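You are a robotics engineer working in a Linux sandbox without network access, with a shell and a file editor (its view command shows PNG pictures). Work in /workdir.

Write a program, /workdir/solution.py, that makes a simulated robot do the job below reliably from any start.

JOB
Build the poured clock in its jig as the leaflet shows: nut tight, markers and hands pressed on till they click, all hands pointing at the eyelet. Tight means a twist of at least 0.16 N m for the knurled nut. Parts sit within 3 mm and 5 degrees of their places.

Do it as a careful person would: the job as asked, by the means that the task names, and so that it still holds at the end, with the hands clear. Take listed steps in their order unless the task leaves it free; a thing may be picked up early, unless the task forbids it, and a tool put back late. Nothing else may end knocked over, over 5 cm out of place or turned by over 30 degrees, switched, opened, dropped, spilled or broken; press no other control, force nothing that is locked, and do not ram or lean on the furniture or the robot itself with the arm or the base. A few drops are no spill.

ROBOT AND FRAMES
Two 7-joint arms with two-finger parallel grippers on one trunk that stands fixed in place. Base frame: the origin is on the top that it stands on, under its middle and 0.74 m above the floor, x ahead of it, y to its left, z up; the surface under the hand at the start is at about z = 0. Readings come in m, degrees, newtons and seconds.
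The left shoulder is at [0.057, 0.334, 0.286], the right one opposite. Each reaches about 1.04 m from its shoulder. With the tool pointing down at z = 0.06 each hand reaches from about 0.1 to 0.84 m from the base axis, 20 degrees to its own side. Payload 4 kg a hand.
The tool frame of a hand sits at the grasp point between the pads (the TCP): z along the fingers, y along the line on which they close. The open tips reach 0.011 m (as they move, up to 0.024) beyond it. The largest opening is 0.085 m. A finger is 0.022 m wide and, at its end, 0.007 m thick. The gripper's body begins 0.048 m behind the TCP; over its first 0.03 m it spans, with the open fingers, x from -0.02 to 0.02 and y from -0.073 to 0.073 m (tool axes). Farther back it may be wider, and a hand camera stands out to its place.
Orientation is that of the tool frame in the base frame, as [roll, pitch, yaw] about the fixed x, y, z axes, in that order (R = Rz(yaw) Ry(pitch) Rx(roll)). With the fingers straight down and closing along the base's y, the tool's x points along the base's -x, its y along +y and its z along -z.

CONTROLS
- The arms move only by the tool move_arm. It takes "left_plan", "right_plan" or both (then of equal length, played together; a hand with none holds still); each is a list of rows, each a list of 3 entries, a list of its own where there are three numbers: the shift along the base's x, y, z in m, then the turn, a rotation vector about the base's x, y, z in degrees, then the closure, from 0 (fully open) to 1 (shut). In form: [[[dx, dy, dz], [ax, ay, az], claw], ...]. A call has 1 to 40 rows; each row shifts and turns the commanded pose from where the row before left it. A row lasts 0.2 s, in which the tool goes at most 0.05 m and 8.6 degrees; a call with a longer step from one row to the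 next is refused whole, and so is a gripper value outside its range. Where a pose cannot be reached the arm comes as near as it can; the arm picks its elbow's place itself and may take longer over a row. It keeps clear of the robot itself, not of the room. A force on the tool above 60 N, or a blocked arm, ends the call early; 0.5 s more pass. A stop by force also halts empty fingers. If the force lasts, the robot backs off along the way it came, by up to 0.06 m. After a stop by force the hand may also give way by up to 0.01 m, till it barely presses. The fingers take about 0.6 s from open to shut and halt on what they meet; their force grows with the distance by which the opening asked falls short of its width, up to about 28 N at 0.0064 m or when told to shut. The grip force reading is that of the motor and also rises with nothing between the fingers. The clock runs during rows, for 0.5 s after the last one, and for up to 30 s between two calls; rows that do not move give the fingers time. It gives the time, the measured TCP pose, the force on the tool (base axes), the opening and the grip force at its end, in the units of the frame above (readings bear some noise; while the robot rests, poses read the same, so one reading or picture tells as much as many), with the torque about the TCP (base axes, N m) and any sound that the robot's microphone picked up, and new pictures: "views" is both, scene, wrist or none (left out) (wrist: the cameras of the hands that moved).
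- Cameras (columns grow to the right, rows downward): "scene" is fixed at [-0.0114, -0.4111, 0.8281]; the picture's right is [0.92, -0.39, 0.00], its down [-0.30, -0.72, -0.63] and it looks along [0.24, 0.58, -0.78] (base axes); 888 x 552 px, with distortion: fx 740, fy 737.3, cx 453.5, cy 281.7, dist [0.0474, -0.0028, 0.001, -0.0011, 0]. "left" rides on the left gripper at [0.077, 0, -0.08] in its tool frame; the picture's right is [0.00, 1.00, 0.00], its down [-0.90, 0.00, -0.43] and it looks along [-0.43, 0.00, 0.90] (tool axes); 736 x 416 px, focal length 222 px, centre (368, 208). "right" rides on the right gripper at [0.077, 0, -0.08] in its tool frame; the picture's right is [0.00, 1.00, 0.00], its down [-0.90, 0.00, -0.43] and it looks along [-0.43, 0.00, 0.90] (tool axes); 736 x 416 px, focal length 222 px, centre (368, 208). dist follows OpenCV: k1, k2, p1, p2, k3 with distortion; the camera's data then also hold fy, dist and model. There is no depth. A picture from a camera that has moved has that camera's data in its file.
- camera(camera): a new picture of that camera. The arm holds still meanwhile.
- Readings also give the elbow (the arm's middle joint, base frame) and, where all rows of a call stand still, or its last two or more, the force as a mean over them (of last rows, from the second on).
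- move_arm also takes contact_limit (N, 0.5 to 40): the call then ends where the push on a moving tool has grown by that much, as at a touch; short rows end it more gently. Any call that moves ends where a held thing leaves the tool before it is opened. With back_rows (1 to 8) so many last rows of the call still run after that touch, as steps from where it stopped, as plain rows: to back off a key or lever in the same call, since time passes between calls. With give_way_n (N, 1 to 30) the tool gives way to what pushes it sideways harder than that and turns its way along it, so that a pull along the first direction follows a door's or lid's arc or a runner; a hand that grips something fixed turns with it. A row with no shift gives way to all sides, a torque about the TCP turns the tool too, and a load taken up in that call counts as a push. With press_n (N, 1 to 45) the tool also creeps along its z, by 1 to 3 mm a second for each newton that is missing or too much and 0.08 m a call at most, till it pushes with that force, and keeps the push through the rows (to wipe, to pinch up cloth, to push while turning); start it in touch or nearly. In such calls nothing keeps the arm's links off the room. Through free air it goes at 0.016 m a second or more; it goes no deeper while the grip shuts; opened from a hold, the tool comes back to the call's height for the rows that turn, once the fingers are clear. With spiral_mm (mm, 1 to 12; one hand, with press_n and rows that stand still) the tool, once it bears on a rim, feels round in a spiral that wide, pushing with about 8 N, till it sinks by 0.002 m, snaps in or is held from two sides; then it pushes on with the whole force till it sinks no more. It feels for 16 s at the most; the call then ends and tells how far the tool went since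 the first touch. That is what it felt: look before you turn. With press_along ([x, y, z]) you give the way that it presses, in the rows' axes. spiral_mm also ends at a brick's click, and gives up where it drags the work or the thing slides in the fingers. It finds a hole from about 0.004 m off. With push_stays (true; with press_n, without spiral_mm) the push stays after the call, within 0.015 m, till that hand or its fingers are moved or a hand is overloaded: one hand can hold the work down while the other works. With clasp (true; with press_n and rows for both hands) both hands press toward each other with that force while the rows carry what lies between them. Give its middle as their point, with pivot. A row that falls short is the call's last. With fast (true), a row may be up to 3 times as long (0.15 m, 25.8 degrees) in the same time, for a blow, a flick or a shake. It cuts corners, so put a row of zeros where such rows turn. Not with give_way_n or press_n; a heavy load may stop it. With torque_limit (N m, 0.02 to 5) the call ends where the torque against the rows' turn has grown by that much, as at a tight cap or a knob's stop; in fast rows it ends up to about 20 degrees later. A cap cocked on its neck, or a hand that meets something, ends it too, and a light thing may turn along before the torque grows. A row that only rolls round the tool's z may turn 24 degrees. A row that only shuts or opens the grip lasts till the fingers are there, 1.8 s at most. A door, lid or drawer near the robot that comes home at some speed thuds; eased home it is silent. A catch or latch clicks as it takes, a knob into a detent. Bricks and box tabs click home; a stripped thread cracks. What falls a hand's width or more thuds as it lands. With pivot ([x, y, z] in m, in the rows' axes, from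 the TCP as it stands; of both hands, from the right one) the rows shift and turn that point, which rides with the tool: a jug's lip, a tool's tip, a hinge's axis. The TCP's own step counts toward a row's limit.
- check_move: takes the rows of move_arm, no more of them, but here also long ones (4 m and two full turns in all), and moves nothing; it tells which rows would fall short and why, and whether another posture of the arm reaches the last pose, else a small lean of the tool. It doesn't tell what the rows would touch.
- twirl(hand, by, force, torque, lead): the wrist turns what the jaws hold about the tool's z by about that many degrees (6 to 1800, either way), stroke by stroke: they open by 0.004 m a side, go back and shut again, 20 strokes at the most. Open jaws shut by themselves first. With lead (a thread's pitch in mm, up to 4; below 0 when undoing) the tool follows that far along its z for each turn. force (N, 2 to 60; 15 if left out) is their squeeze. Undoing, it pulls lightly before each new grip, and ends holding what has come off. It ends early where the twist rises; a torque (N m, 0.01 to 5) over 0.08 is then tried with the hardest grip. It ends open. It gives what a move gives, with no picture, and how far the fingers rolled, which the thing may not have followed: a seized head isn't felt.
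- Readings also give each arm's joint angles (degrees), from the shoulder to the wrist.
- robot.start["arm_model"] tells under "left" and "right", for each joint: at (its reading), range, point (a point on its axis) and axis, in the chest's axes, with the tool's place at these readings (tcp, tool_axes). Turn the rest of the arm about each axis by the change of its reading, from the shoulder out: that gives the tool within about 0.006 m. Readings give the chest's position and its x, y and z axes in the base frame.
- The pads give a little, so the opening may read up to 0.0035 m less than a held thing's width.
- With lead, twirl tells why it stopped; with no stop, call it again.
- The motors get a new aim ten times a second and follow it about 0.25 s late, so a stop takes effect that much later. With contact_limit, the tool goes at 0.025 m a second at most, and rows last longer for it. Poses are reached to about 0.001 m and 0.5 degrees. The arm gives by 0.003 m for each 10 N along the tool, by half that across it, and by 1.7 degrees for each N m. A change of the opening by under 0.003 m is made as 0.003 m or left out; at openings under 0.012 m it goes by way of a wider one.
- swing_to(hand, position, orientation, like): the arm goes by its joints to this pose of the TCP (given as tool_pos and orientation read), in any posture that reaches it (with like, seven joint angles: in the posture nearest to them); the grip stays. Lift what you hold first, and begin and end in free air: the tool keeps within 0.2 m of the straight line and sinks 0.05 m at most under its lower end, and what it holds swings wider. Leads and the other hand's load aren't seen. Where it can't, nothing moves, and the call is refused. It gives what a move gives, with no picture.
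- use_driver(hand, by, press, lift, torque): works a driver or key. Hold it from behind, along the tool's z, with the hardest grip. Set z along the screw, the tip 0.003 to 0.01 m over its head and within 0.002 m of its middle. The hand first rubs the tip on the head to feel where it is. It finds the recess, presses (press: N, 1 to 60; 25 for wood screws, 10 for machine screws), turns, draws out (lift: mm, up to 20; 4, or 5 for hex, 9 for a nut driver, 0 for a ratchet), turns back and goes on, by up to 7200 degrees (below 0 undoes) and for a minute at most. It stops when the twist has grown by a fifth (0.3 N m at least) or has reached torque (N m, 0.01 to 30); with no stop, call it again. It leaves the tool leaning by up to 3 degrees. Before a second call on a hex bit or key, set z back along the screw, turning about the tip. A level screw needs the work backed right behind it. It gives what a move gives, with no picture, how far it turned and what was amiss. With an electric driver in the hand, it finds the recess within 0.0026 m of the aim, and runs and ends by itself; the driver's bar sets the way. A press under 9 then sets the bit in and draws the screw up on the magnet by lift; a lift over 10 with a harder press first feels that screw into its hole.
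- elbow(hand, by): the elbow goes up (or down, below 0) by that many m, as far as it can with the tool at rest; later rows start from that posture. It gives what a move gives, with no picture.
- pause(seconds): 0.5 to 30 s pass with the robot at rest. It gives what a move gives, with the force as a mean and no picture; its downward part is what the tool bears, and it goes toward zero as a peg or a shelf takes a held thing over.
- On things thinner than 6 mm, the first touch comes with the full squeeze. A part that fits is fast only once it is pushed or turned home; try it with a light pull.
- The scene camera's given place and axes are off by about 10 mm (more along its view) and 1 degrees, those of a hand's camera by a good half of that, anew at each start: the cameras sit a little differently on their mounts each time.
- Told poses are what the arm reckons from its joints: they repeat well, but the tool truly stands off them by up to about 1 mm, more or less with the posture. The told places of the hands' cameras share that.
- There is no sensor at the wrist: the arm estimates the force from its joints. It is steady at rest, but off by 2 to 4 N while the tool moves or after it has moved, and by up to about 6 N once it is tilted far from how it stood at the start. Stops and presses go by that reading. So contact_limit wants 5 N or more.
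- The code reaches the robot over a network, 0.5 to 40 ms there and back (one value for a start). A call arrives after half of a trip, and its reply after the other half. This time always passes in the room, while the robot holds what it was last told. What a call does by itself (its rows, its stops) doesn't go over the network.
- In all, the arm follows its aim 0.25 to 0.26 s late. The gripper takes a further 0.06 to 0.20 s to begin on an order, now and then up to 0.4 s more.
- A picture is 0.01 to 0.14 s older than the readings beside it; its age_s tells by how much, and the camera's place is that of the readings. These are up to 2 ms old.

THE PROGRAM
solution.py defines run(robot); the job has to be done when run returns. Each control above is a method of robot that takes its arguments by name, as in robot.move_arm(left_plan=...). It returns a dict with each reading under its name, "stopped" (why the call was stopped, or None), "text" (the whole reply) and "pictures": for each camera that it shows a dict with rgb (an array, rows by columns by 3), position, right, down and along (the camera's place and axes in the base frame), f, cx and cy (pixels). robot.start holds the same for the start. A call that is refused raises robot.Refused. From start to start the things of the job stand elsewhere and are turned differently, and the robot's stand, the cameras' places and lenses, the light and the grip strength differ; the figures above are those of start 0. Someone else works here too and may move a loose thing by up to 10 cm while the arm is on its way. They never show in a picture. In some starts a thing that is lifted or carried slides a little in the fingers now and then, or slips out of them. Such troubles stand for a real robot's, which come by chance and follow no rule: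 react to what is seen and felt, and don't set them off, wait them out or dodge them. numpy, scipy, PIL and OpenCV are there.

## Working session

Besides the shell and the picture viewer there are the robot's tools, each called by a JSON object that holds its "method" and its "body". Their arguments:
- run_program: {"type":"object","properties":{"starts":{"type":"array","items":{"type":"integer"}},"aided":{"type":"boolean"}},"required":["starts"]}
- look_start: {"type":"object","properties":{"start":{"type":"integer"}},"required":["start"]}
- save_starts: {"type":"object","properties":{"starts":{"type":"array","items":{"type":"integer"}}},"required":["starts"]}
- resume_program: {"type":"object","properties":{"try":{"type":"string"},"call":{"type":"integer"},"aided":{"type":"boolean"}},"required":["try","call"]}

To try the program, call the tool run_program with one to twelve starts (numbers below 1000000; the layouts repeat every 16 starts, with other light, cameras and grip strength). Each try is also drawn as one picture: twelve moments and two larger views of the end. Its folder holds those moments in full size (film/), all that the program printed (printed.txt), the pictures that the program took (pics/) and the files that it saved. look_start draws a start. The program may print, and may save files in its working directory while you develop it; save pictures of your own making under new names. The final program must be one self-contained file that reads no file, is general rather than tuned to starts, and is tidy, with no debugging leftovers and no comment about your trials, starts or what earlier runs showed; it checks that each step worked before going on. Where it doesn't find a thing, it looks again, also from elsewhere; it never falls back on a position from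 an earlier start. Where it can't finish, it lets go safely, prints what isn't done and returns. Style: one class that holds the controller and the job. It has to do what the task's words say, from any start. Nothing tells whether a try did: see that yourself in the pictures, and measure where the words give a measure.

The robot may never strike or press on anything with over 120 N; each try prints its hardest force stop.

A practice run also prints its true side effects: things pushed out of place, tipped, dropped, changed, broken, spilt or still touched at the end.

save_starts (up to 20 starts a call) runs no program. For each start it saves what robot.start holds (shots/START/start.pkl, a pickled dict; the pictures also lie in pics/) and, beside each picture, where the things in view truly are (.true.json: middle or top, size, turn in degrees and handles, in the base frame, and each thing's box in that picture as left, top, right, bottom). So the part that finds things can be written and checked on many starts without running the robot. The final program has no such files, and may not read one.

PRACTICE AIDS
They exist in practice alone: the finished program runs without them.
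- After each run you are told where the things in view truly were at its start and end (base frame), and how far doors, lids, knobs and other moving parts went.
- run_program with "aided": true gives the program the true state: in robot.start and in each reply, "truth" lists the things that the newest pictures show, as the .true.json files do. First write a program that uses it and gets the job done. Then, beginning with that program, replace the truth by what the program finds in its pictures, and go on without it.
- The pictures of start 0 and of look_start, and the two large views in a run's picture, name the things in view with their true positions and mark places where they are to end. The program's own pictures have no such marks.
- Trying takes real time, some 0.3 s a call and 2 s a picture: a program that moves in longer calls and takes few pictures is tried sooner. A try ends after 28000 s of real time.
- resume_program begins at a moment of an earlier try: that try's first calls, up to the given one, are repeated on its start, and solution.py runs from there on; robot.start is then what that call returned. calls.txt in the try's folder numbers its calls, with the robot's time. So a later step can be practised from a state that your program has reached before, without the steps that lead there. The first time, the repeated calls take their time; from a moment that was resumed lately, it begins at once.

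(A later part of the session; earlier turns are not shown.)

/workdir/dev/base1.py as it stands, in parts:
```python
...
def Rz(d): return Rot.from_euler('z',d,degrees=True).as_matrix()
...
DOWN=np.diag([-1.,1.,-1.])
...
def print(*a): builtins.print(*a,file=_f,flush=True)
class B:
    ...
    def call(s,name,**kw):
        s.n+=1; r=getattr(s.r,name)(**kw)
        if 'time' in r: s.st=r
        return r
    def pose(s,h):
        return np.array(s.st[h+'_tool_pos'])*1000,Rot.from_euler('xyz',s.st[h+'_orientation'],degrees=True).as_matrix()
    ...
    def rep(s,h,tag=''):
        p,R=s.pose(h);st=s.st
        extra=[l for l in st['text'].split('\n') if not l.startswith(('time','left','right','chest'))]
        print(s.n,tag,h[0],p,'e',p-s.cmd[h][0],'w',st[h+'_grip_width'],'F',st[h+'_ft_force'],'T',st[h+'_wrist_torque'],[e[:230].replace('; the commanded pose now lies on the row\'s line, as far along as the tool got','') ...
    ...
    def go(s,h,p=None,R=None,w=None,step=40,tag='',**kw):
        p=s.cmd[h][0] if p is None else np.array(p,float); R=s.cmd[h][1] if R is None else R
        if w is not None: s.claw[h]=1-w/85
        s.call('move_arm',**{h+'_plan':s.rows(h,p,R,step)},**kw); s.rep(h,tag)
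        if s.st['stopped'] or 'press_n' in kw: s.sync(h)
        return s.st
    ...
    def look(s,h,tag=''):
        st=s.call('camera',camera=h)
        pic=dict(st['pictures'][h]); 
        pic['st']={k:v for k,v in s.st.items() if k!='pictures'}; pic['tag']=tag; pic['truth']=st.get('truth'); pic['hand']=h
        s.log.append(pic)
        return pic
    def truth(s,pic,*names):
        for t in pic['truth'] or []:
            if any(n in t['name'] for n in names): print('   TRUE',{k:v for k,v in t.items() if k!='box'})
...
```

View /workdir/start0/pics/000_scene.png

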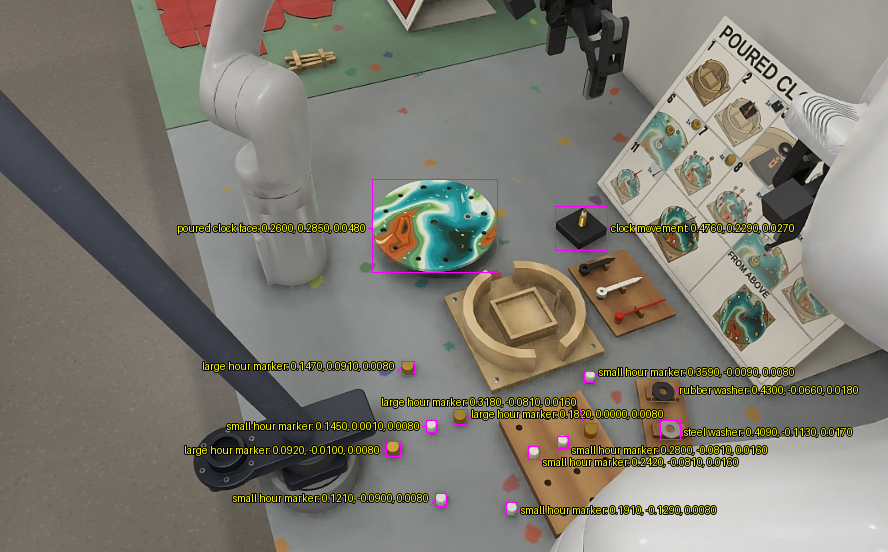

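```bash
cd /workdir && tail -5 runs/011_start0/calls.txt | cut -c1-200; sed -n 165,171p runs/011_start0/calls.txt | cut -c1-200; head -40 runs/011_start0/dbg.txt | cut -c1-250; cat runs/010_start0/dbg.txt | cut -c1-420 | head -20
```

```text
165 208.8 s move_arm
166 209.5 s move_arm
167 210.2 s move_arm
168 211.1 s move_arm
169 211.1 s camera
165 208.8 s move_arm
166 209.5 s move_arm
167 210.2 s move_arm
168 211.1 s move_arm
169 211.1 s camera
([], [37.1, 46.0, -37.4, 91.9, 32.8, 53.5, 94.0])
1 roll60 r [314.7 100.4  87. ] e [-0.7 -0.1  0.1] w 0.0226 F [-1.2, 0.3, 2.6] T [-0.03, -0.05, 0.14] 
      [179.9, -0.2, 119.9] ([[290.0, -160.0]], [62.1, 39.6, 4.8, 93.3, -4.3, 47.1, 64.4]) 107.0
3 roll-260 r [315.2  99.7  85.9] e [-0.2 -0.8 -1. ] w 0.0329 F [-0.5, 0.1, 0.9] T [0.05, -0.08, 0.04] 
      [-179.9, -0.1, -68.1] ([[350.0, 0.0]], [25.4, 91.4, -110.0, 91.6, 90.9, 110.1, 175.4]) 112.4
5 roll260 r [315.  100.1  84.9] e [-0.4 -0.4 -2. ] w 0.0233 F [-0.3, -0.5, 1.2] T [0.15, -0.05, 0.08] 
      [179.9, -0.2, 31.7] ([[200.0, -250.0]], [89.4, 48.5, 51.5, 94.6, -43.1, 58.6, 8.0]) 117.2
7 roll-260 r [315.   99.6  84.2] e [-0.4 -0.9 -2.7] w 0.0333 F [-1.6, -0.8, -0.8] T [0.19, -0.16, 0.0] 
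      [179.8, 0.0, -68.3] ([[350.0, 0.0]], [25.0, 90.7, -108.8, 91.4, 90.0, 108.8, 175.4]) 122.4
9 roll260 r [315.   99.7  82.9] e [-0.4 -0.8 -4. ] w 0.0233 F [-1.5, 1.2, 0.1] T [-0.07, -0.09, -0.07] 
      [180.0, -0.1, 31.8] ([[200.0, -250.0]], [90.2, 49.6, 53.6, 94.6, -45.2, 59.8, 9.7]) 128.1
11 roll-260 r [314.9  98.8  82.9] e [-0.5 -1.7 -4. ] w 0.0333 F [0.1, 1.2, -0.2] T [-0.11, 0.1, -0.01] 
      [179.8, 0.0, -68.2] ([[350.0, 0.0]], [25.2, 91.7, -109.8, 91.7, 90.9, 109.9, 175.3]) 133.5
13 roll260 r [314.5  99.9  81.8] e [-0.9 -0.6 -5.1] w 0.0229 F [0.3, -0.9, -0.3] T [0.24, -0.03, 0.05] 
      [179.7, -0.1, 31.5] ([[200.0, -250.0]], [89.4, 48.8, 51.3, 94.5, -43.2, 58.5, 7.7]) 138.9
15 roll-260 r [315.1  99.   81.4] e [-0.3 -1.5 -5.5] w 0.0329 F [0.0, -0.5, -0.7] T [0.12, -0.03, 0.04] 
      [-180.0, 0.0, -68.2] ([[350.0, 0.0]], [25.8, 93.3, -111.9, 92.0, 92.7, 112.0, 175.2]) 144.4
17 roll260 r [314.9 100.1  80.5] e [-0.5 -0.4 -6.4] w 0.0233 F [-0.4, 0.1, 1.9] T [0.06, -0.16, 0.08] 
      [180.0, 0.0, 31.9] ([[200.0, -250.0]], [87.3, 47.6, 47.6, 94.5, -40.6, 56.6, 6.3]) 149.9
19 roll-260 r [314.6  98.8  79.7] e [-0.8 -1.7 -7.2] w 0.0333 F [-0.6, -0.1, 0.4] T [0.14, 0.0, -0.01] 
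      [179.8, 0.1, -68.0] ([[350.0, 0.0]], [25.9, 93.8, -112.3, 92.0, 93.1, 112.3, 175.4]) 155.5
21 roll260 r [314.8  99.8  79.8] e [-0.6 -0.7 -7.1] w 0.0233 F [-2.0, 1.0, 2.3] T [0.07, -0.03, -0.08] 
      [-180.0, -0.3, 31.9] ([[200.0, -250.0]], [86.9, 47.1, 46.5, 94.9, -40.0, 55.6, 5.8]) 161.6
23 roll-260 r [316.1  98.8  78.6] e [ 0.7 -1.7 -8.3] w 0.0333 F [-0.3, -0.1, 0.8] T [-0.03, -0.01, 0.03] 
      [179.8, 0.0, -68.1] ([[350.0, 0.0]], [24.9, 91.8, -109.1, 91.8, 91.0, 109.2, 175.6]) 168.1
25 roll260 r [315.1 100.3  78.8] e [-0.3 -0.2 -8.1] w 0.0226 F [1.3, -0.7, 0.1] T [0.1, 0.0, 0.02] 
      [179.9, -0.2, 31.7] ([[200.0, -250.0]], [89.6, 49.4, 52.0, 94.8, -44.4, 58.4, 8.9]) 174.7
27 roll-260 r [315.1  98.3  76.7] e [ -0.3  -2.2 -10.2] w 0.0329 F [-1.6, -1.7, 0.9] T [0.27, -0.2, 0.01] 
      [179.8, -0.1, -68.4] ([[350.0, 0.0]], [24.7, 91.4, -108.3, 92.0, 90.6, 108.3, 175.2]) 181.9
29 roll260 r [316.5 100.1  78.2] e [ 1.1 -0.4 -8.7] w 0.0233 F [-2.5, 0.5, 2.8] T [0.07, -0.33, 0.04] 
      [-179.8, -0.5, 31.8] ([[200.0, -250.0]], [89.7, 49.6, 52.5, 95.1, -45.3, 58.3, 9.9]) 189.5
   TRUE {'name': 'clock movement', 'centre': [0.316, 0.099, 0.055], 'size': [0.056, 0.056, 0.055], 'yaw': 0.0, 'tilt': 0, 'foot_top_z': [0.028, 0.083]}
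   TRUE {'name': 'poured clock face', 'centre': [0.315, 0.099, 0.05], 'size': [0.18, 0.18, 0.006], 'yaw': -89.0, 'tilt': 0, 'foot_top_z': [0.047, 0.053]}
   TRUE {'name': 'knurled nut', 'centre': [0.316, 0.099, 0.059], 'size': [0.023, 0.023, 0.008], 'yaw': -170.0, 'tilt': 0, 'foot_top_z': [0.055, 0.063]}
32 roll-120 r [315.6  99.3  76.7] e [  0.2  -1.2 -10.2] w 0.0333 F [-1.1, 0.9, 0.2] T [-0.12, -0.08, 0.01] 
      [179.7, 0.1, 152.0] ([[320.0, -130.0]], [40.3, 45.1, -31.1, 93.0, 28.8, 49.9, 69.2]) 192.7
34 roll5 r [314.7 100.2  78.2] e [-0.7 -0.3 -8.7] w 0.0233 F [-0.9, 0.4, 3.6] T [-0.04, -0.13, -0.01] 
      [179.8, 0.0, 147.2] ([[310.0, -140.0]], [41.1, 44.6, -30.0, 92.8, 27.5, 49.8, 65.4]) 194.5
35 roll5 r [314.7 100.2  78.2] e [-0.7 -0.3 -8.7] w 0.0229 F [0.3, 0.2, 2.4] T [0.12, 0.03, 0.04] 
      [179.7, 0.0, 142.1] ([[310.0, -140.0]], [41.8, 44.3, -28.7, 92.9, 26.3, 49.4, 61.2]) 195.2
1 twirl r [315.9  99.4  89.4] e [1.  0.  4.3] w 0.0067 F [-0.4, -0.6, 0.1] T [0.28, -0.21, 0.09] ['fingers rolled: 330.0', 'strokes: 3', 'stopped: the grip shut on nothing']
[-178.1, 0.0, 30.1] [55.6, 39.2, -3.9, 93.8, 1.1, 46.2, -29.2] 225.7
   TRUE {'name': 'clock movement', 'centre': [0.315, 0.099, 0.055], 'size': [0.056, 0.056, 0.055], 'yaw': 0.0, 'tilt': 0, 'foot_top_z': [0.028, 0.083]}
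   TRUE {'name': 'poured clock face', 'centre': [0.315, 0.099, 0.05], 'size': [0.18, 0.18, 0.006], 'yaw': -89.0, 'tilt': 0, 'foot_top_z': [0.047, 0.053]}
   TRUE {'name': 'knurled nut', 'centre': [0.315, 0.099, 0.061], 'size': [0.023, 0.023, 0.008], 'yaw': -61.0, 'tilt': 0, 'foot_top_z': [0.057, 0.065]}
3  r [315.9  99.4  89.4] e [0. 0. 0.] w 0.0067 F [-0.7, -1.0, 0.1] T [0.28, -0.18, 0.08] 
4 test r [315.9  99.6  89.5] e [0.  0.2 0.1] w 0.0067 F [-0.7, 0.5, 0.5] T [0.0, -0.16, 0.06] 
[-178.1, -0.1, 24.0]
5 test r [315.6  99.7  89.4] e [-0.3  0.3  0. ] w 0.0067 F [-1.4, -0.3, 1.3] T [0.07, -0.25, 0.06] 
[-178.2, 0.0, 18.3]
   TRUE {'name': 'clock movement', 'centre': [0.315, 0.1, 0.055], 'size': [0.056, 0.056, 0.055], 'yaw': -1.0, 'tilt': 0, 'foot_top_z': [0.028, 0.083]}
   TRUE {'name': 'poured clock face', 'centre': [0.315, 0.099, 0.05], 'size': [0.18, 0.18, 0.006], 'yaw': -90.0, 'tilt': 0, 'foot_top_z': [0.047, 0.053]}
   TRUE {'name': 'knurled nut', 'centre': [0.315, 0.1, 0.061], 'size': [0.023, 0.023, 0.008], 'yaw': -62.0, 'tilt': 0, 'foot_top_z': [0.057, 0.065]}
7  r [315.9  99.4  89.3] e [ 0.   0.  -0.1] w 0.0359 F [-0.7, 0.2, 0.8] T [-0.13, -0.15, 0.02] 
8  r [315.7  99.2 149.2] e [-0.2 -0.2 -0.2] w 0.0359 F [-0.7, 0.2, -0.2] T [0.06, -0.14, -0.06] 
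9  r [299.9 -80.  149.9] e [0. 0. 0.] w 0.0359 F [-0.2, 0.3, 0.2] T [-0.03, 0.08, 0.05] 
[2.5, 31.1, -60.9, 116.9, 34.8, 52.3, 97.4]
10  r [317.2 -80.8 119.7] e [-0.1 -0.1 -0.3] w 0.0281 F [-1.9, -0.3, 1.0] T [0.04, -0.27, 0.0] 
11  r [317.3 -80.6  42. ] e [ 0.   0.1 -0.1] w 0.0281 F [-0.3, -0.2, 0.1] T [-0.03, -0.1, 0.0] 
12  r [317.1 -80.6  42.1] e [-0.2  0.1 -0. ] w 0.0159 F [-0.4, -0.4, 0.1] T [0.02, -0.13, 0.0] 
```

```bash
cd /workdir && cat > dev/e9.py <<'EOF'
def run(robot):
    b=B(robot); L='left';R='right'
    b.claw[R]=1.0
    def roll(deg,dz,per=20,**kw):
        n=int(np.ceil(abs(deg)/per))
        b.call('move_arm',right_plan=[[[0,0,dz/n/1000],[0,0,-deg/n],b.claw[R]]]*n,**kw); b.rep(R,'roll%d'%deg)
        print('     ',b.st['right_orientation'],b.st['right_joint angles'][-1])
    for k in range(16):
        roll(8,0)
        if k%2==1: b.truth(b.look(R,'tw'),'nut','face','movem')
EOF
cat dev/base1.py dev/e9.py > solution.py
```

```text
(no output)
```

{"method": "resume_program", "body": {"try": "011_start0", "call": 169, "aided": true}}

```text
start 0: the program ran to its end; ended at 223 s after 24 calls; force stops 0; side effects: clock washer is still touched; clock nut is still touched; picture: runs/012_start0/film.png
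truly, at the start (base frame, m): clock movement middle [0.476, 0.229, 0.027], turned 13.0 degrees; poured clock face middle [0.26, 0.285, 0.048], turned -99.0 degrees; rubber washer middle [0.43, -0.066, 0.018], turned -113.0 degrees; steel washer middle [0.409, -0.113, 0.017], turned -113.0 degrees; large hour marker middle [0.147, 0.091, 0.008], turned 172.0 degrees; small hour marker middle [0.28, -0.081, 0.016], turned -90.0 degrees; small hour marker middle [0.191, -0.129, 0.008], turned -71.0 degrees; large hour marker middle [0.182, 0.0, 0.008], turned 153.0 degrees; small hour marker middle [0.359, -0.009, 0.008], turned 158.0 degrees; small hour marker middle [0.242, -0.081, 0.016], turned -90.0 degrees; large hour marker middle [0.092, -0.01, 0.008], turned -142.0 degrees; small hour marker middle [0.318, -0.157, 0.016], turned -90.0 degrees; small hour marker middle [0.145, 0.001, 0.008], turned 3.0 degrees; large hour marker middle [0.318, -0.081, 0.016], turned -90.0 degrees; small hour marker middle [0.121, -0.09, 0.008], turned -78.0 degrees; knurled nut middle [0.388, -0.161, 0.02], turned -113.0 degrees
truly, at the end (base frame, m): clock movement middle [0.315, 0.1, 0.055], turned -1.0 degrees; poured clock face middle [0.315, 0.1, 0.05], turned -91.0 degrees; steel washer middle [0.315, 0.099, 0.054], turned -107.0 degrees; large hour marker middle [0.147, 0.091, 0.008], turned 172.0 degrees; small hour marker middle [0.28, -0.081, 0.016], turned -90.0 degrees; large hour marker middle [0.182, 0.0, 0.008], turned 153.0 degrees; small hour marker middle [0.359, -0.009, 0.008], turned 158.0 degrees; large hour marker middle [0.092, -0.01, 0.008], turned -142.0 degrees; small hour marker middle [0.318, -0.157, 0.016], turned -90.0 degrees; small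 hour marker middle [0.145, 0.001, 0.008], turned 3.0 degrees; large hour marker middle [0.318, -0.081, 0.016], turned -90.0 degrees; small hour marker middle [0.121, -0.09, 0.008], turned -78.0 degrees; knurled nut middle [0.315, 0.1, 0.059], turned -64.0 degrees; hour hand middle [0.458, 0.149, 0.017], turned -89.0 degrees; minute hand middle [0.468, 0.103, 0.017], turned -89.0 degrees; second hand middle [0.473, 0.057, 0.018], turned -89.0 degrees
```

```bash
cd /workdir && cat runs/012_start0/dbg.txt | cut -c1-200 | sed 's/.size.*yaw/ yaw/'
```

```text
1 roll8 r [315.5 100.1  78.2] e [ 0.  -0.1  0. ] w 0.0229 F [0.6, 0.2, 2.5] T [-0.04, 0.01, 0.05] 
      [179.9, -0.3, 24.1] -33.4
2 roll8 r [315.5 100.   78.2] e [ 0.  -0.2  0. ] w 0.0229 F [-1.6, 1.1, 3.5] T [-0.12, -0.17, 0.01] 
      [-180.0, -0.3, 16.1] -39.7
   TRUE {'name': 'clock movement', 'centre': [0.315, 0.1, 0.055],  yaw': -1.0, 'tilt': 0, 'foot_top_z': [0.028, 0.083]}
   TRUE {'name': 'poured clock face', 'centre': [0.315, 0.1, 0.05],  yaw': -90.0, 'tilt': 0, 'foot_top_z': [0.047, 0.053]}
   TRUE {'name': 'knurled nut', 'centre': [0.315, 0.1, 0.059],  yaw': 49.0, 'tilt': 0, 'foot_top_z': [0.055, 0.063]}
4 roll8 r [315.6 100.   78.3] e [ 0.1 -0.2  0.1] w 0.0229 F [0.6, 0.5, 2.9] T [0.08, 0.01, -0.04] 
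      [180.0, -0.2, 8.0] -46.0
5 roll8 r [315.6 100.   78.3] e [ 0.1 -0.2  0.1] w 0.0229 F [-1.1, 0.5, 4.0] T [0.05, -0.18, 0.03] 
      [180.0, 0.0, 0.0] -52.4
   TRUE {'name': 'clock movement', 'centre': [0.315, 0.1, 0.055],  yaw': -1.0, 'tilt': 0, 'foot_top_z': [0.028, 0.083]}
   TRUE {'name': 'poured clock face', 'centre': [0.315, 0.1, 0.05],  yaw': -90.0, 'tilt': 0, 'foot_top_z': [0.047, 0.053]}
   TRUE {'name': 'knurled nut', 'centre': [0.315, 0.1, 0.059],  yaw': 33.0, 'tilt': 0, 'foot_top_z': [0.055, 0.063]}
7 roll8 r [315.6 100.   78.3] e [ 0.1 -0.2  0.1] w 0.0229 F [-1.1, -0.6, 4.9] T [0.25, -0.12, 0.03] 
      [180.0, 0.0, -7.7] -58.5
8 roll8 r [315.6  99.9  78.2] e [ 0.1 -0.3  0. ] w 0.0229 F [-1.2, 0.5, 4.8] T [0.08, -0.26, 0.09] 
      [-180.0, 0.0, -15.8] -65.0
   TRUE {'name': 'clock movement', 'centre': [0.315, 0.1, 0.055],  yaw': -1.0, 'tilt': 0, 'foot_top_z': [0.028, 0.083]}
   TRUE {'name': 'poured clock face', 'centre': [0.315, 0.1, 0.05],  yaw': -90.0, 'tilt': 0, 'foot_top_z': [0.047, 0.053]}
   TRUE {'name': 'knurled nut', 'centre': [0.315, 0.1, 0.059],  yaw': 17.0, 'tilt': 0, 'foot_top_z': [0.055, 0.063]}
   TRUE {'name': 'minute hand', 'centre': [0.468, 0.103, 0.017],  yaw': -89.0, 'tilt': 0, 'foot_top_z': [0.014, 0.02]}
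10 roll8 r [315.6  99.9  78.2] e [ 0.1 -0.3  0. ] w 0.0229 F [-1.6, 0.6, 4.6] T [0.01, -0.34, 0.01] 
      [180.0, 0.0, -23.9] -71.4
11 roll8 r [315.6 100.   78.2] e [ 0.1 -0.2  0. ] w 0.0229 F [-1.0, 1.0, 4.2] T [-0.01, -0.15, 0.09] 
      [-179.9, 0.1, -31.9] -77.8
   TRUE {'name': 'clock movement', 'centre': [0.315, 0.1, 0.055],  yaw': -1.0, 'tilt': 0, 'foot_top_z': [0.028, 0.083]}
   TRUE {'name': 'poured clock face', 'centre': [0.315, 0.1, 0.05],  yaw': -90.0, 'tilt': 0, 'foot_top_z': [0.047, 0.053]}
   TRUE {'name': 'knurled nut', 'centre': [0.315, 0.1, 0.059],  yaw': 1.0, 'tilt': 0, 'foot_top_z': [0.055, 0.063]}
   TRUE {'name': 'minute hand', 'centre': [0.468, 0.103, 0.017],  yaw': -89.0, 'tilt': 0, 'foot_top_z': [0.014, 0.02]}
13 roll8 r [315.5  99.9  78.2] e [ 0.  -0.3  0. ] w 0.0229 F [-2.2, -0.3, 4.2] T [0.19, -0.25, 0.1] 
      [-180.0, 0.1, -39.7] -84.0
14 roll8 r [315.5  99.9  78.2] e [ 0.  -0.3  0. ] w 0.0229 F [-0.8, 0.5, 4.1] T [-0.04, -0.11, 0.03] 
      [-180.0, 0.1, -47.9] -90.6
   TRUE {'name': 'clock movement', 'centre': [0.315, 0.1, 0.055],  yaw': -1.0, 'tilt': 0, 'foot_top_z': [0.028, 0.083]}
   TRUE {'name': 'poured clock face', 'centre': [0.315, 0.1, 0.05],  yaw': -90.0, 'tilt': 0, 'foot_top_z': [0.047, 0.053]}
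   TRUE {'name': 'knurled nut', 'centre': [0.315, 0.1, 0.059],  yaw': -15.0, 'tilt': 0, 'foot_top_z': [0.055, 0.063]}
   TRUE {'name': 'minute hand', 'centre': [0.468, 0.103, 0.017],  yaw': -89.0, 'tilt': 0, 'foot_top_z': [0.014, 0.02]}
16 roll8 r [315.4  99.9  78.2] e [-0.1 -0.3  0. ] w 0.0229 F [-0.4, -1.0, 5.3] T [0.23, -0.04, 0.03] 
      [-180.0, 0.2, -55.9] -97.2
17 roll8 r [315.4  99.9  78.2] e [-0.1 -0.3  0. ] w 0.0229 F [-0.1, -0.4, 3.7] T [0.13, -0.05, -0.08] 
      [179.9, 0.1, -64.0] -103.8
   TRUE {'name': 'clock movement', 'centre': [0.315, 0.1, 0.055],  yaw': -1.0, 'tilt': 0, 'foot_top_z': [0.028, 0.083]}
   TRUE {'name': 'poured clock face', 'centre': [0.315, 0.1, 0.05],  yaw': -90.0, 'tilt': 0, 'foot_top_z': [0.047, 0.053]}
   TRUE {'name': 'knurled nut', 'centre': [0.315, 0.1, 0.059],  yaw': -32.0, 'tilt': 0, 'foot_top_z': [0.055, 0.063]}
   TRUE {'name': 'minute hand', 'centre': [0.468, 0.103, 0.017],  yaw': -89.0, 'tilt': 0, 'foot_top_z': [0.014, 0.02]}
19 roll8 r [315.3  99.9  78.2] e [-0.2 -0.3  0. ] w 0.0229 F [-2.1, -0.7, 4.9] T [-0.05, -0.23, 0.01] 
      [179.9, 0.1, -71.8] -110.2
20 roll8 r [315.3  99.9  78.2] e [-0.2 -0.3  0. ] w 0.0229 F [-1.4, -1.3, 5.8] T [0.03, -0.09, 0.05] 
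      [179.9, 0.1, -79.6] -116.5
   TRUE {'name': 'clock movement', 'centre': [0.315, 0.1, 0.055],  yaw': -1.0, 'tilt': 0, 'foot_top_z': [0.028, 0.083]}
   TRUE {'name': 'poured clock face', 'centre': [0.315, 0.1, 0.05],  yaw': -91.0, 'tilt': 0, 'foot_top_z': [0.047, 0.053]}
   TRUE {'name': 'knurled nut', 'centre': [0.315, 0.1, 0.059],  yaw': -47.0, 'tilt': 0, 'foot_top_z': [0.055, 0.063]}
   TRUE {'name': 'minute hand', 'centre': [0.468, 0.103, 0.017],  yaw': -89.0, 'tilt': 0, 'foot_top_z': [0.014, 0.02]}
22 roll8 r [315.2 100.   78.2] e [-0.3 -0.2  0. ] w 0.0229 F [-1.9, 0.3, 5.4] T [-0.14, -0.19, -0.02] 
      [179.9, -0.2, -87.7] -123.4
23 roll8 r [315.2 100.   78.2] e [-0.3 -0.2  0. ] w 0.0229 F [-1.9, -1.1, 5.6] T [0.04, -0.22, 0.0] 
      [179.9, -0.2, -95.8] -129.3
   TRUE {'name': 'clock movement', 'centre': [0.315, 0.1, 0.055],  yaw': -1.0, 'tilt': 0, 'foot_top_z': [0.028, 0.083]}
   TRUE {'name': 'poured clock face', 'centre': [0.315, 0.1, 0.05],  yaw': -91.0, 'tilt': 0, 'foot_top_z': [0.047, 0.053]}
   TRUE {'name': 'knurled nut', 'centre': [0.315, 0.1, 0.059],  yaw': -64.0, 'tilt': 0, 'foot_top_z': [0.055, 0.063]}
   TRUE {'name': 'minute hand', 'centre': [0.468, 0.103, 0.017],  yaw': -89.0, 'tilt': 0, 'foot_top_z': [0.014, 0.02]}
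```

```bash
cd /workdir && cat > dev/e9.py <<'EOF'
def run(robot):
    b=B(robot); L='left';R='right'
    b.claw[R]=1.0
    def roll(deg,dz,per=20,**kw):
        n=int(np.ceil(abs(deg)/per))
        b.call('move_arm',right_plan=[[[0,0,dz/n/1000],[0,0,-deg/n],b.claw[R]]]*n,**kw); b.rep(R,'roll%d'%deg)
        print('     ',b.st['right_orientation'],b.st['right_joint angles'][-1])
    b.go(R,w=33)
    b.go(R,[315.3,100,90]); b.go(R,[315.3,100,80.3],Rz(-90)@DOWN)
    for k in range(4):
        b.call('twirl',hand=R,by=180,torque=0.25,lead=1.0); b.rep(R,'twirl')
        print('     ',b.st['right_orientation'],b.st['right_joint angles'],b.st['time'])
        b.truth(b.look(R,'tw'),'nut','face','movem')
EOF
cat dev/base1.py dev/e9.py > solution.py; tail -1 runs/012_start0/calls.txt
```

```text
193 222.8 s camera
```

{"method": "resume_program", "body": {"try": "012_start0", "call": 193, "aided": true}}

```text
start 0: the program ran to its end; ended at 310 s after 11 calls; force stops 0; side effects: none; picture: runs/013_start0/film.png
truly, at the start (base frame, m): clock movement middle [0.476, 0.229, 0.027], turned 13.0 degrees; poured clock face middle [0.26, 0.285, 0.048], turned -99.0 degrees; rubber washer middle [0.43, -0.066, 0.018], turned -113.0 degrees; steel washer middle [0.409, -0.113, 0.017], turned -113.0 degrees; large hour marker middle [0.147, 0.091, 0.008], turned 172.0 degrees; small hour marker middle [0.28, -0.081, 0.016], turned -90.0 degrees; small hour marker middle [0.191, -0.129, 0.008], turned -71.0 degrees; large hour marker middle [0.182, 0.0, 0.008], turned 153.0 degrees; small hour marker middle [0.359, -0.009, 0.008], turned 158.0 degrees; small hour marker middle [0.242, -0.081, 0.016], turned -90.0 degrees; large hour marker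 middle [0.092, -0.01, 0.008], turned -142.0 degrees; small hour marker middle [0.318, -0.157, 0.016], turned -90.0 degrees; small hour marker middle [0.145, 0.001, 0.008], turned 3.0 degrees; large hour marker middle [0.318, -0.081, 0.016], turned -90.0 degrees; small hour marker middle [0.121, -0.09, 0.008], turned -78.0 degrees; knurled nut middle [0.388, -0.161, 0.02], turned -113.0 degrees
truly, at the end (base frame, m): clock movement middle [0.315, 0.1, 0.055], turned -1.0 degrees; poured clock face middle [0.315, 0.1, 0.05], turned -90.0 degrees; steel washer middle [0.315, 0.099, 0.054], turned -107.0 degrees; large hour marker middle [0.147, 0.091, 0.008], turned 172.0 degrees; small hour marker middle [0.28, -0.081, 0.016], turned -90.0 degrees; small hour marker middle [0.191, -0.129, 0.008], turned -71.0 degrees; small hour marker middle [0.359, -0.009, 0.008], turned 158.0 degrees; small hour marker middle [0.242, -0.081, 0.016], turned -90.0 degrees; large hour marker middle [0.092, -0.01, 0.008], turned -142.0 degrees; small hour marker middle [0.318, -0.157, 0.016], turned -90.0 degrees; small hour marker middle [0.145, 0.001, 0.008], turned 3.0 degrees; large hour marker middle [0.318, -0.081, 0.016], turned -90.0 degrees; small hour marker middle [0.121, -0.09, 0.008], turned -78.0 degrees; small hour marker middle [0.175, -0.225, 0.008], turned -42.0 degrees; knurled nut middle [0.315, 0.1, 0.059], turned -62.0 degrees; hour hand middle [0.458, 0.149, 0.017], turned -89.0 degrees
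```

```bash
cd /workdir && cat runs/013_start0/dbg.txt | cut -c1-400 | sed 's/.size.*yaw/ yaw/'
```

```text
1  r [315.2 100.   78.1] e [ 0.   0.  -0.1] w 0.0329 F [-1.0, 0.4, 1.1] T [0.02, -0.18, -0.04] 
2  r [314.8  99.6  87.6] e [-0.5 -0.4 -2.4] w 0.0329 F [-0.1, -0.7, 0.7] T [0.24, 0.04, -0.12] 
3  r [313.7  98.1  83.1] e [-1.6 -1.9  2.8] w 0.0329 F [-0.4, 1.4, 1.4] T [-0.15, 0.0, 0.1] 
4 twirl r [315.1 100.   88.4] e [-0.2  0.   8.1] w 0.0129 F [-1.6, -0.8, 0.9] T [0.22, -0.17, -0.02] ['fingers rolled: 180.0', 'strokes: 3']
      [-179.8, 0.4, 6.3] [80.7, 43.2, 35.7, 93.8, -30.6, 53.1, -27.1] 255.2
   TRUE {'name': 'clock movement', 'centre': [0.315, 0.1, 0.055],  yaw': -1.0, 'tilt': 0, 'foot_top_z': [0.028, 0.083]}
   TRUE {'name': 'poured clock face', 'centre': [0.315, 0.1, 0.05],  yaw': -90.0, 'tilt': 0, 'foot_top_z': [0.047, 0.053]}
   TRUE {'name': 'knurled nut', 'centre': [0.315, 0.1, 0.059],  yaw': -62.0, 'tilt': 0, 'foot_top_z': [0.055, 0.063]}
6 twirl r [315.2 100.1  88.4] e [-0.1  0.1  8.1] w 0.0129 F [-0.3, 0.6, 0.5] T [-0.04, -0.11, 0.02] ['fingers rolled: 180.0', 'strokes: 3']
      [-179.6, 0.3, 6.2] [73.8, 40.9, 24.0, 93.7, -21.0, 49.9, -35.1] 273.5
   TRUE {'name': 'clock movement', 'centre': [0.315, 0.1, 0.055],  yaw': -1.0, 'tilt': 0, 'foot_top_z': [0.028, 0.083]}
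   TRUE {'name': 'poured clock face', 'centre': [0.315, 0.1, 0.05],  yaw': -90.0, 'tilt': 0, 'foot_top_z': [0.047, 0.053]}
   TRUE {'name': 'knurled nut', 'centre': [0.315, 0.1, 0.059],  yaw': -62.0, 'tilt': 0, 'foot_top_z': [0.055, 0.063]}
8 twirl r [314.7 100.4  88.5] e [-0.6  0.4  8.2] w 0.0129 F [-1.9, -0.4, 0.7] T [0.16, -0.24, -0.09] ['fingers rolled: 180.0', 'strokes: 3']
      [-179.4, 0.4, 6.3] [68.9, 39.9, 16.1, 93.6, -14.8, 48.4, -40.2] 292.1
   TRUE {'name': 'clock movement', 'centre': [0.315, 0.1, 0.055],  yaw': -1.0, 'tilt': 0, 'foot_top_z': [0.028, 0.083]}
   TRUE {'name': 'poured clock face', 'centre': [0.315, 0.1, 0.05],  yaw': -90.0, 'tilt': 0, 'foot_top_z': [0.047, 0.053]}
   TRUE {'name': 'knurled nut', 'centre': [0.315, 0.1, 0.059],  yaw': -62.0, 'tilt': 0, 'foot_top_z': [0.055, 0.063]}
10 twirl r [314.8 100.   88.4] e [-0.5  0.   8.1] w 0.0129 F [-1.0, 0.4, 0.5] T [0.11, -0.05, 0.01] ['fingers rolled: 180.0', 'strokes: 3']
      [-179.4, 0.1, 6.6] [66.5, 39.5, 12.1, 93.8, -11.1, 47.5, -43.1] 310.4
   TRUE {'name': 'clock movement', 'centre': [0.315, 0.1, 0.055],  yaw': -1.0, 'tilt': 0, 'foot_top_z': [0.028, 0.083]}
   TRUE {'name': 'poured clock face', 'centre': [0.315, 0.1, 0.05],  yaw': -90.0, 'tilt': 0, 'foot_top_z': [0.047, 0.053]}
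   TRUE {'name': 'knurled nut', 'centre': [0.315, 0.1, 0.059],  yaw': -62.0, 'tilt': 0, 'foot_top_z': [0.055, 0.063]}
```

```bash
cd /workdir && cat > dev/e9.py <<'EOF'
def run(robot):
    b=B(robot); L='left';R='right'
    b.claw[R]=1.0
    def roll(deg,dz,per=20,**kw):
        n=int(np.ceil(abs(deg)/per))
        b.call('move_arm',right_plan=[[[0,0,dz/n/1000],[0,0,-deg/n],b.claw[R]]]*n,**kw); b.rep(R,'roll%d'%deg)
        print('     ',b.st['right_orientation'],b.st['right_joint angles'][-1])
    def grip(w): 
        b.claw[R]=1-w/85; b.call('move_arm',right_plan=[[[0,0,0],[0,0,0],b.claw[R]]])
    for j in range(3):
        grip(33); roll(-180,3.5 if j==0 else 0); grip(0)
        for k in range(12):
            roll(15,0)
            if k%4==3: b.truth(b.look(R,'tw'),'nut')
EOF
cat dev/base1.py dev/e9.py > solution.py
```

```text
(no output)
```

{"method": "resume_program", "body": {"try": "012_start0", "call": 193, "aided": true}}

```text
start 0: the program ran to its end; ended at 264 s after 54 calls; force stops 0; side effects: clock nut is still touched; picture: runs/014_start0/film.png
truly, at the start (base frame, m): clock movement middle [0.476, 0.229, 0.027], turned 13.0 degrees; poured clock face middle [0.26, 0.285, 0.048], turned -99.0 degrees; rubber washer middle [0.43, -0.066, 0.018], turned -113.0 degrees; steel washer middle [0.409, -0.113, 0.017], turned -113.0 degrees; large hour marker middle [0.147, 0.091, 0.008], turned 172.0 degrees; small hour marker middle [0.28, -0.081, 0.016], turned -90.0 degrees; small hour marker middle [0.191, -0.129, 0.008], turned -71.0 degrees; large hour marker middle [0.182, 0.0, 0.008], turned 153.0 degrees; small hour marker middle [0.359, -0.009, 0.008], turned 158.0 degrees; small hour marker middle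 [0.242, -0.081, 0.016], turned -90.0 degrees; large hour marker middle [0.092, -0.01, 0.008], turned -142.0 degrees; small hour marker middle [0.318, -0.157, 0.016], turned -90.0 degrees; small hour marker middle [0.145, 0.001, 0.008], turned 3.0 degrees; large hour marker middle [0.318, -0.081, 0.016], turned -90.0 degrees; small hour marker middle [0.121, -0.09, 0.008], turned -78.0 degrees; knurled nut middle [0.388, -0.161, 0.02], turned -113.0 degrees
truly, at the end (base frame, m): clock movement middle [0.315, 0.1, 0.055], turned -1.0 degrees; poured clock face middle [0.315, 0.1, 0.05], turned -91.0 degrees; steel washer middle [0.315, 0.099, 0.054], turned -107.0 degrees; large hour marker middle [0.147, 0.091, 0.008], turned 172.0 degrees; small hour marker middle [0.28, -0.081, 0.016], turned -90.0 degrees; small hour marker middle [0.191, -0.129, 0.008], turned -71.0 degrees; large hour marker middle [0.182, 0.0, 0.008], turned 153.0 degrees; small hour marker middle [0.359, -0.009, 0.008], turned 158.0 degrees; small hour marker middle [0.242, -0.081, 0.016], turned -90.0 degrees; small hour marker middle [0.318, -0.157, 0.016], turned -90.0 degrees; small hour marker middle [0.145, 0.001, 0.008], turned 3.0 degrees; large hour marker middle [0.318, -0.081, 0.016], turned -90.0 degrees; knurled nut middle [0.315, 0.1, 0.058], turned -113.0 degrees; hour hand middle [0.458, 0.149, 0.017], turned -89.0 degrees; minute hand middle [0.468, 0.103, 0.017], turned -89.0 degrees; second hand middle [0.473, 0.057, 0.018], turned -89.0 degrees
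```

```bash
cd /workdir && cat runs/014_start0/dbg.txt | cut -c1-400 | sed 's/.size.*yaw/ yaw/' | awk '{printf "%s%s", $0, (/roll/ ? "" : "\n")}' | sed 's/ e \[[^]]*\]//'
```

```text
2 roll-180 r [315.4  99.4  80.7] w 0.0329 F [-1.8, -0.6, 0.4] T [0.06, -0.25, -0.07]       [179.6, -0.3, 84.0] -17.3
4 roll15 r [314.7  99.5  79.4] w 0.0229 F [-0.5, -0.8, 0.2] T [0.03, 0.03, 0.05]       [179.9, -0.1, 69.0] -26.2
5 roll15 r [314.6  99.4  79.5] w 0.0229 F [-0.4, 0.4, -0.2] T [0.01, 0.04, 0.15]       [-179.9, 0.0, 54.3] -33.7
6 roll15 r [314.4  99.5  79.4] w 0.0229 F [-2.3, 2.6, 0.1] T [-0.03, 0.08, 0.22]       [-180.0, -0.1, 39.3] -41.4
7 roll15 r [315.  100.3  79.3] w 0.0233 F [-1.9, 1.7, -0.4] T [0.2, -0.02, 0.21]       [-179.9, -0.1, 24.0] -48.6
   TRUE {'name': 'knurled nut', 'centre': [0.315, 0.1, 0.059],  yaw': -110.0, 'tilt': 0, 'foot_top_z': [0.055, 0.063]}
   TRUE {'name': 'minute hand', 'centre': [0.468, 0.103, 0.017],  yaw': -89.0, 'tilt': 0, 'foot_top_z': [0.014, 0.02]}
9 roll15 r [314.8 100.4  79.3] w 0.0226 F [-4.4, 2.0, 1.4] T [-0.04, -0.27, 0.24]       [180.0, 0.0, 9.2] -55.3
10 roll15 r [315.2 100.4  79.4] w 0.0233 F [-1.8, 0.9, 0.1] T [0.24, -0.37, 0.09]       [-179.9, -0.2, -6.0] -62.3
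11 roll15 r [315.4 100.4  79.6] w 0.0226 F [-0.5, 1.6, 0.9] T [0.31, -0.05, 0.13]       [180.0, 0.0, -20.9] -68.6
12 roll15 r [315.5  99.6  79.9] w 0.0233 F [0.2, 2.5, -0.2] T [0.05, -0.09, 0.1]       [-179.8, 0.2, -35.7] -75.0
   TRUE {'name': 'knurled nut', 'centre': [0.315, 0.1, 0.058],  yaw': -111.0, 'tilt': 0, 'foot_top_z': [0.054, 0.063]}
   TRUE {'name': 'minute hand', 'centre': [0.468, 0.103, 0.017],  yaw': -89.0, 'tilt': 0, 'foot_top_z': [0.014, 0.02]}
14 roll15 r [315.5  99.1  79.8] w 0.0226 F [1.2, 0.6, 0.2] T [0.08, -0.28, 0.01]       [179.8, -0.1, -51.1] -83.2
15 roll15 r [314.9 100.   80.3] w 0.0233 F [1.1, 0.7, 0.4] T [0.03, -0.05, 0.12]       [-180.0, 0.1, -65.6] -90.8
16 roll15 r [315.   99.5  80.3] w 0.0226 F [0.5, -0.5, 0.8] T [0.13, -0.02, 0.14]       [179.8, -0.1, -80.9] -100.1
17 roll15 r [314.9  99.1  80.4] w 0.0233 F [0.5, -1.2, 0.7] T [0.06, 0.13, 0.17]       [179.7, -0.1, -95.8] -109.6
   TRUE {'name': 'knurled nut', 'centre': [0.315, 0.1, 0.058],  yaw': -111.0, 'tilt': 0, 'foot_top_z': [0.054, 0.062]}
   TRUE {'name': 'minute hand', 'centre': [0.468, 0.103, 0.017],  yaw': -89.0, 'tilt': 0, 'foot_top_z': [0.014, 0.02]}
20 roll-180 r [315.2  99.2  80. ] w 0.0333 F [-0.9, -0.1, 1.4] T [-0.01, -0.14, -0.03]       [179.5, -0.3, 83.9] -14.8
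22 roll15 r [314.8  99.7  79.4] w 0.0226 F [-0.7, 0.3, 1.3] T [0.02, -0.01, 0.18]       [180.0, -0.1, 69.0] -22.7
23 roll15 r [314.5  99.7  79.3] w 0.0233 F [-0.7, 1.3, 1.2] T [0.1, -0.01, 0.19]       [179.8, -0.2, 54.2] -30.7
24 roll15 r [314.3  99.6  79.3] w 0.0226 F [-3.5, 2.0, -0.1] T [-0.04, -0.09, 0.08]       [-180.0, -0.1, 39.1] -37.7
25 roll15 r [314.7 100.   79.3] w 0.0233 F [-3.0, 1.6, 0.3] T [0.16, -0.19, 0.1]       [-179.9, -0.1, 24.3] -44.4
   TRUE {'name': 'knurled nut', 'centre': [0.315, 0.1, 0.059],  yaw': -112.0, 'tilt': 0, 'foot_top_z': [0.055, 0.063]}
   TRUE {'name': 'minute hand', 'centre': [0.468, 0.103, 0.017],  yaw': -89.0, 'tilt': 0, 'foot_top_z': [0.014, 0.02]}
27 roll15 r [314.7 100.2  80.1] w 0.0226 F [-1.9, 1.8, 0.6] T [0.06, 0.05, 0.09]       [179.8, 0.1, 9.0] -51.5
28 roll15 r [315.7 100.1  80. ] w 0.0233 F [0.0, 1.7, 1.2] T [0.12, 0.0, 0.15]       [180.0, -0.3, -5.6] -58.2
29 roll15 r [315.6  99.7  79.8] w 0.0226 F [0.7, 2.8, -1.0] T [0.05, -0.1, 0.06]       [180.0, -0.1, -20.8] -65.0
30 roll15 r [315.7  99.6  80.1] w 0.0233 F [0.3, 2.0, -0.4] T [0.19, -0.11, 0.15]       [-179.8, 0.1, -35.7] -71.7
   TRUE {'name': 'knurled nut', 'centre': [0.315, 0.1, 0.058],  yaw': -112.0, 'tilt': 0, 'foot_top_z': [0.054, 0.062]}
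   TRUE {'name': 'minute hand', 'centre': [0.468, 0.103, 0.017],  yaw': -89.0, 'tilt': 0, 'foot_top_z': [0.014, 0.02]}
32 roll15 r [315.3  99.5  80. ] w 0.0226 F [-0.3, 0.1, 0.4] T [0.21, -0.22, 0.1]       [179.9, 0.0, -50.9] -83.3
33 roll15 r [315.3  99.3  80.2] w 0.0233 F [0.9, -0.2, -0.1] T [0.03, -0.12, 0.01]       [179.9, -0.1, -65.9] -91.1
34 roll15 r [315.   99.6  80.2] w 0.0226 F [0.9, -1.0, 0.5] T [0.17, 0.01, 0.13]       [179.9, -0.1, -80.9] -100.1
35 roll15 r [314.9  99.5  80.3] w 0.0233 F [0.3, -1.2, 1.0] T [0.31, -0.1, 0.07]       [179.8, -0.1, -95.5] -109.3
   TRUE {'name': 'knurled nut', 'centre': [0.315, 0.1, 0.058],  yaw': -112.0, 'tilt': 0, 'foot_top_z': [0.054, 0.062]}
   TRUE {'name': 'minute hand', 'centre': [0.468, 0.103, 0.017],  yaw': -89.0, 'tilt': 0, 'foot_top_z': [0.014, 0.02]}
38 roll-180 r [315.1  99.3  79.9] w 0.0333 F [-0.6, -0.8, 0.7] T [0.23, -0.07, 0.03]       [179.6, -0.2, 84.1] -14.6
40 roll15 r [314.8  99.5  79.4] w 0.0226 F [-0.7, 0.0, -0.8] T [0.02, 0.01, 0.21]       [180.0, -0.1, 69.0] -22.8
41 roll15 r [314.5  99.6  79.1] w 0.0233 F [-0.1, 0.3, -0.1] T [0.24, 0.03, 0.15]       [179.9, 0.0, 54.0] -30.7
42 roll15 r [314.7  99.4  79.1] w 0.0226 F [-1.9, 1.4, 0.5] T [0.23, 0.01, 0.15]       [179.9, 0.1, 39.0] -37.8
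43 roll15 r [314.5 100.   79.2] w 0.0233 F [-3.0, 2.5, 0.4] T [0.1, -0.03, 0.17]       [-180.0, -0.1, 24.4] -44.5
   TRUE {'name': 'knurled nut', 'centre': [0.315, 0.1, 0.059],  yaw': -112.0, 'tilt': 0, 'foot_top_z': [0.055, 0.063]}
   TRUE {'name': 'minute hand', 'centre': [0.468, 0.103, 0.017],  yaw': -89.0, 'tilt': 0, 'foot_top_z': [0.014, 0.02]}
45 roll15 r [314.8 100.2  80.1] w 0.0226 F [-1.2, 1.1, -0.4] T [0.23, -0.06, -0.05]       [179.7, 0.0, 9.0] -51.6
46 roll15 r [314.8 100.4  79.9] w 0.0233 F [-2.5, 2.7, 0.1] T [0.25, -0.2, 0.25]       [179.9, -0.1, -5.9] -58.1
47 roll15 r [315.  100.3  79.7] w 0.0229 F [-2.4, 0.5, 0.0] T [0.3, -0.35, 0.02]       [179.8, 0.1, -21.0] -65.0
48 roll15 r [315.2 100.1  79.9] w 0.0233 F [0.4, 1.6, -0.3] T [0.25, -0.11, 0.23]       [-179.9, -0.1, -35.6] -72.0
   TRUE {'name': 'knurled nut', 'centre': [0.315, 0.1, 0.059],  yaw': -113.0, 'tilt': 0, 'foot_top_z': [0.054, 0.063]}
   TRUE {'name': 'minute hand', 'centre': [0.468, 0.103, 0.017],  yaw': -89.0, 'tilt': 0, 'foot_top_z': [0.014, 0.02]}
50 roll15 r [315.6  99.1  80.3] w 0.0229 F [0.7, 0.4, 1.5] T [-0.08, -0.19, 0.07]       [179.8, -0.1, -51.0] -83.2
51 roll15 r [315.2 100.   80.4] w 0.0233 F [0.5, -0.7, 1.1] T [0.25, -0.16, 0.14]       [180.0, 0.0, -65.8] -91.2
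52 roll15 r [315.   99.3  80.3] w 0.0229 F [0.2, 0.5, -0.5] T [-0.18, -0.07, 0.08]       [179.8, -0.1, -80.9] -100.1
53 roll15 r [314.8  99.2  80.4] w 0.0233 F [-0.2, -0.3, 0.4] T [0.11, -0.04, 0.13]       [179.7, -0.2, -95.8] -109.7
   TRUE {'name': 'knurled nut', 'centre': [0.315, 0.1, 0.058],  yaw': -113.0, 'tilt': 0, 'foot_top_z': [0.054, 0.063]}
   TRUE {'name': 'minute hand', 'centre': [0.468, 0.103, 0.017],  yaw': -89.0, 'tilt': 0, 'foot_top_z': [0.014, 0.02]}
```

```bash
cd /workdir && cat > dev/e9.py <<'EOF'
def run(robot):
    b=B(robot); L='left';R='right'
    b.claw[R]=1.0
    def roll(deg,dz=0,per=20,quiet=False,**kw):
        n=int(np.ceil(abs(deg)/per))
        b.call('move_arm',right_plan=[[[0,0,dz/n/1000],[0,0,-deg/n],b.claw[R]]]*n,**kw)
        if not quiet: print('roll',deg,kw,b.pose(R)[0],b.st['right_orientation'][2],b.st['right_grip_width'],b.st['right_gripper_force'],b.st['right_wrist_torque'][2],str(b.st['stopped'])[:90])
        return b.st['right_wrist_torque'][2]
    def grip(w): 
        b.claw[R]=1-w/85; b.call('move_arm',right_plan=[[[0,0,0],[0,0,0],b.claw[R]]])
    def nut():
        print('   nut',[(t['yaw'],t['foot_top_z']) for t in b.look(R,'tw')['truth'] if 'knurled' in t['name']])
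    grip(33); roll(-170,3.5); grip(0); nut()
    roll(-40); nut()
    for rep in range(2):
        T=[roll(3,quiet=True) for k in range(36)]
        print(T); print(np.array(T).reshape(-1,4).mean(1)); nut()
        roll(-100);nut()
    for lim in (0.12,0.16,0.2,0.24,0.3):
        roll(130,per=12,torque_limit=lim); nut()
        roll(-100)
        if b.st['right_joint angles'][-1]<-60: grip(33);roll(-90);grip(0)
    grip(33);roll(-60);grip(0)
    roll(200,per=24); nut()
    grip(33);roll(-200);grip(0)
    roll(200,per=24); nut()
    grip(33);roll(-150); grip(0); roll(-90); nut();grip(33)
    for tq in (0.2,0.3):
        b.call('twirl',hand=R,by=360,torque=tq,lead=1.0); b.rep(R,'twirl'); nut()
EOF
cat dev/base1.py dev/e9.py > solution.py
```

```text
(no output)
```

{"method": "resume_program", "body": {"try": "012_start0", "call": 193, "aided": true}}

```text
start 0: the program ran to its end; ended at 370 s after 119 calls; force stops 0; side effects: none; picture: runs/015_start0/film.png
truly, at the start (base frame, m): clock movement middle [0.476, 0.229, 0.027], turned 13.0 degrees; poured clock face middle [0.26, 0.285, 0.048], turned -99.0 degrees; rubber washer middle [0.43, -0.066, 0.018], turned -113.0 degrees; steel washer middle [0.409, -0.113, 0.017], turned -113.0 degrees; large hour marker middle [0.147, 0.091, 0.008], turned 172.0 degrees; small hour marker middle [0.28, -0.081, 0.016], turned -90.0 degrees; small hour marker middle [0.191, -0.129, 0.008], turned -71.0 degrees; large hour marker middle [0.182, 0.0, 0.008], turned 153.0 degrees; small hour marker middle [0.359, -0.009, 0.008], turned 158.0 degrees; small hour marker middle [0.242, -0.081, 0.016], turned -90.0 degrees; large hour marker middle [0.092, -0.01, 0.008], turned -142.0 degrees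; small hour marker middle [0.318, -0.157, 0.016], turned -90.0 degrees; small hour marker middle [0.145, 0.001, 0.008], turned 3.0 degrees; large hour marker middle [0.318, -0.081, 0.016], turned -90.0 degrees; small hour marker middle [0.121, -0.09, 0.008], turned -78.0 degrees; knurled nut middle [0.388, -0.161, 0.02], turned -113.0 degrees
truly, at the end (base frame, m): clock movement middle [0.315, 0.1, 0.055], turned -1.0 degrees; poured clock face middle [0.315, 0.1, 0.05], turned -91.0 degrees; steel washer middle [0.315, 0.1, 0.054], turned -109.0 degrees; large hour marker middle [0.147, 0.091, 0.008], turned 172.0 degrees; small hour marker middle [0.28, -0.081, 0.016], turned -90.0 degrees; small hour marker middle [0.191, -0.129, 0.008], turned -71.0 degrees; large hour marker middle [0.182, 0.0, 0.008], turned 153.0 degrees; small hour marker middle [0.359, -0.009, 0.008], turned 158.0 degrees; small hour marker middle [0.242, -0.081, 0.016], turned -90.0 degrees; large hour marker middle [0.092, -0.01, 0.008], turned -142.0 degrees; small hour marker middle [0.318, -0.157, 0.016], turned -90.0 degrees; small hour marker middle [0.145, 0.001, 0.008], turned 3.0 degrees; large hour marker middle [0.318, -0.081, 0.016], turned -90.0 degrees; small hour marker middle [0.121, -0.09, 0.008], turned -78.0 degrees; small hour marker middle [0.175, -0.225, 0.008], turned -42.0 degrees; knurled nut middle [0.315, 0.1, 0.058], turned -130.0 degrees
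```

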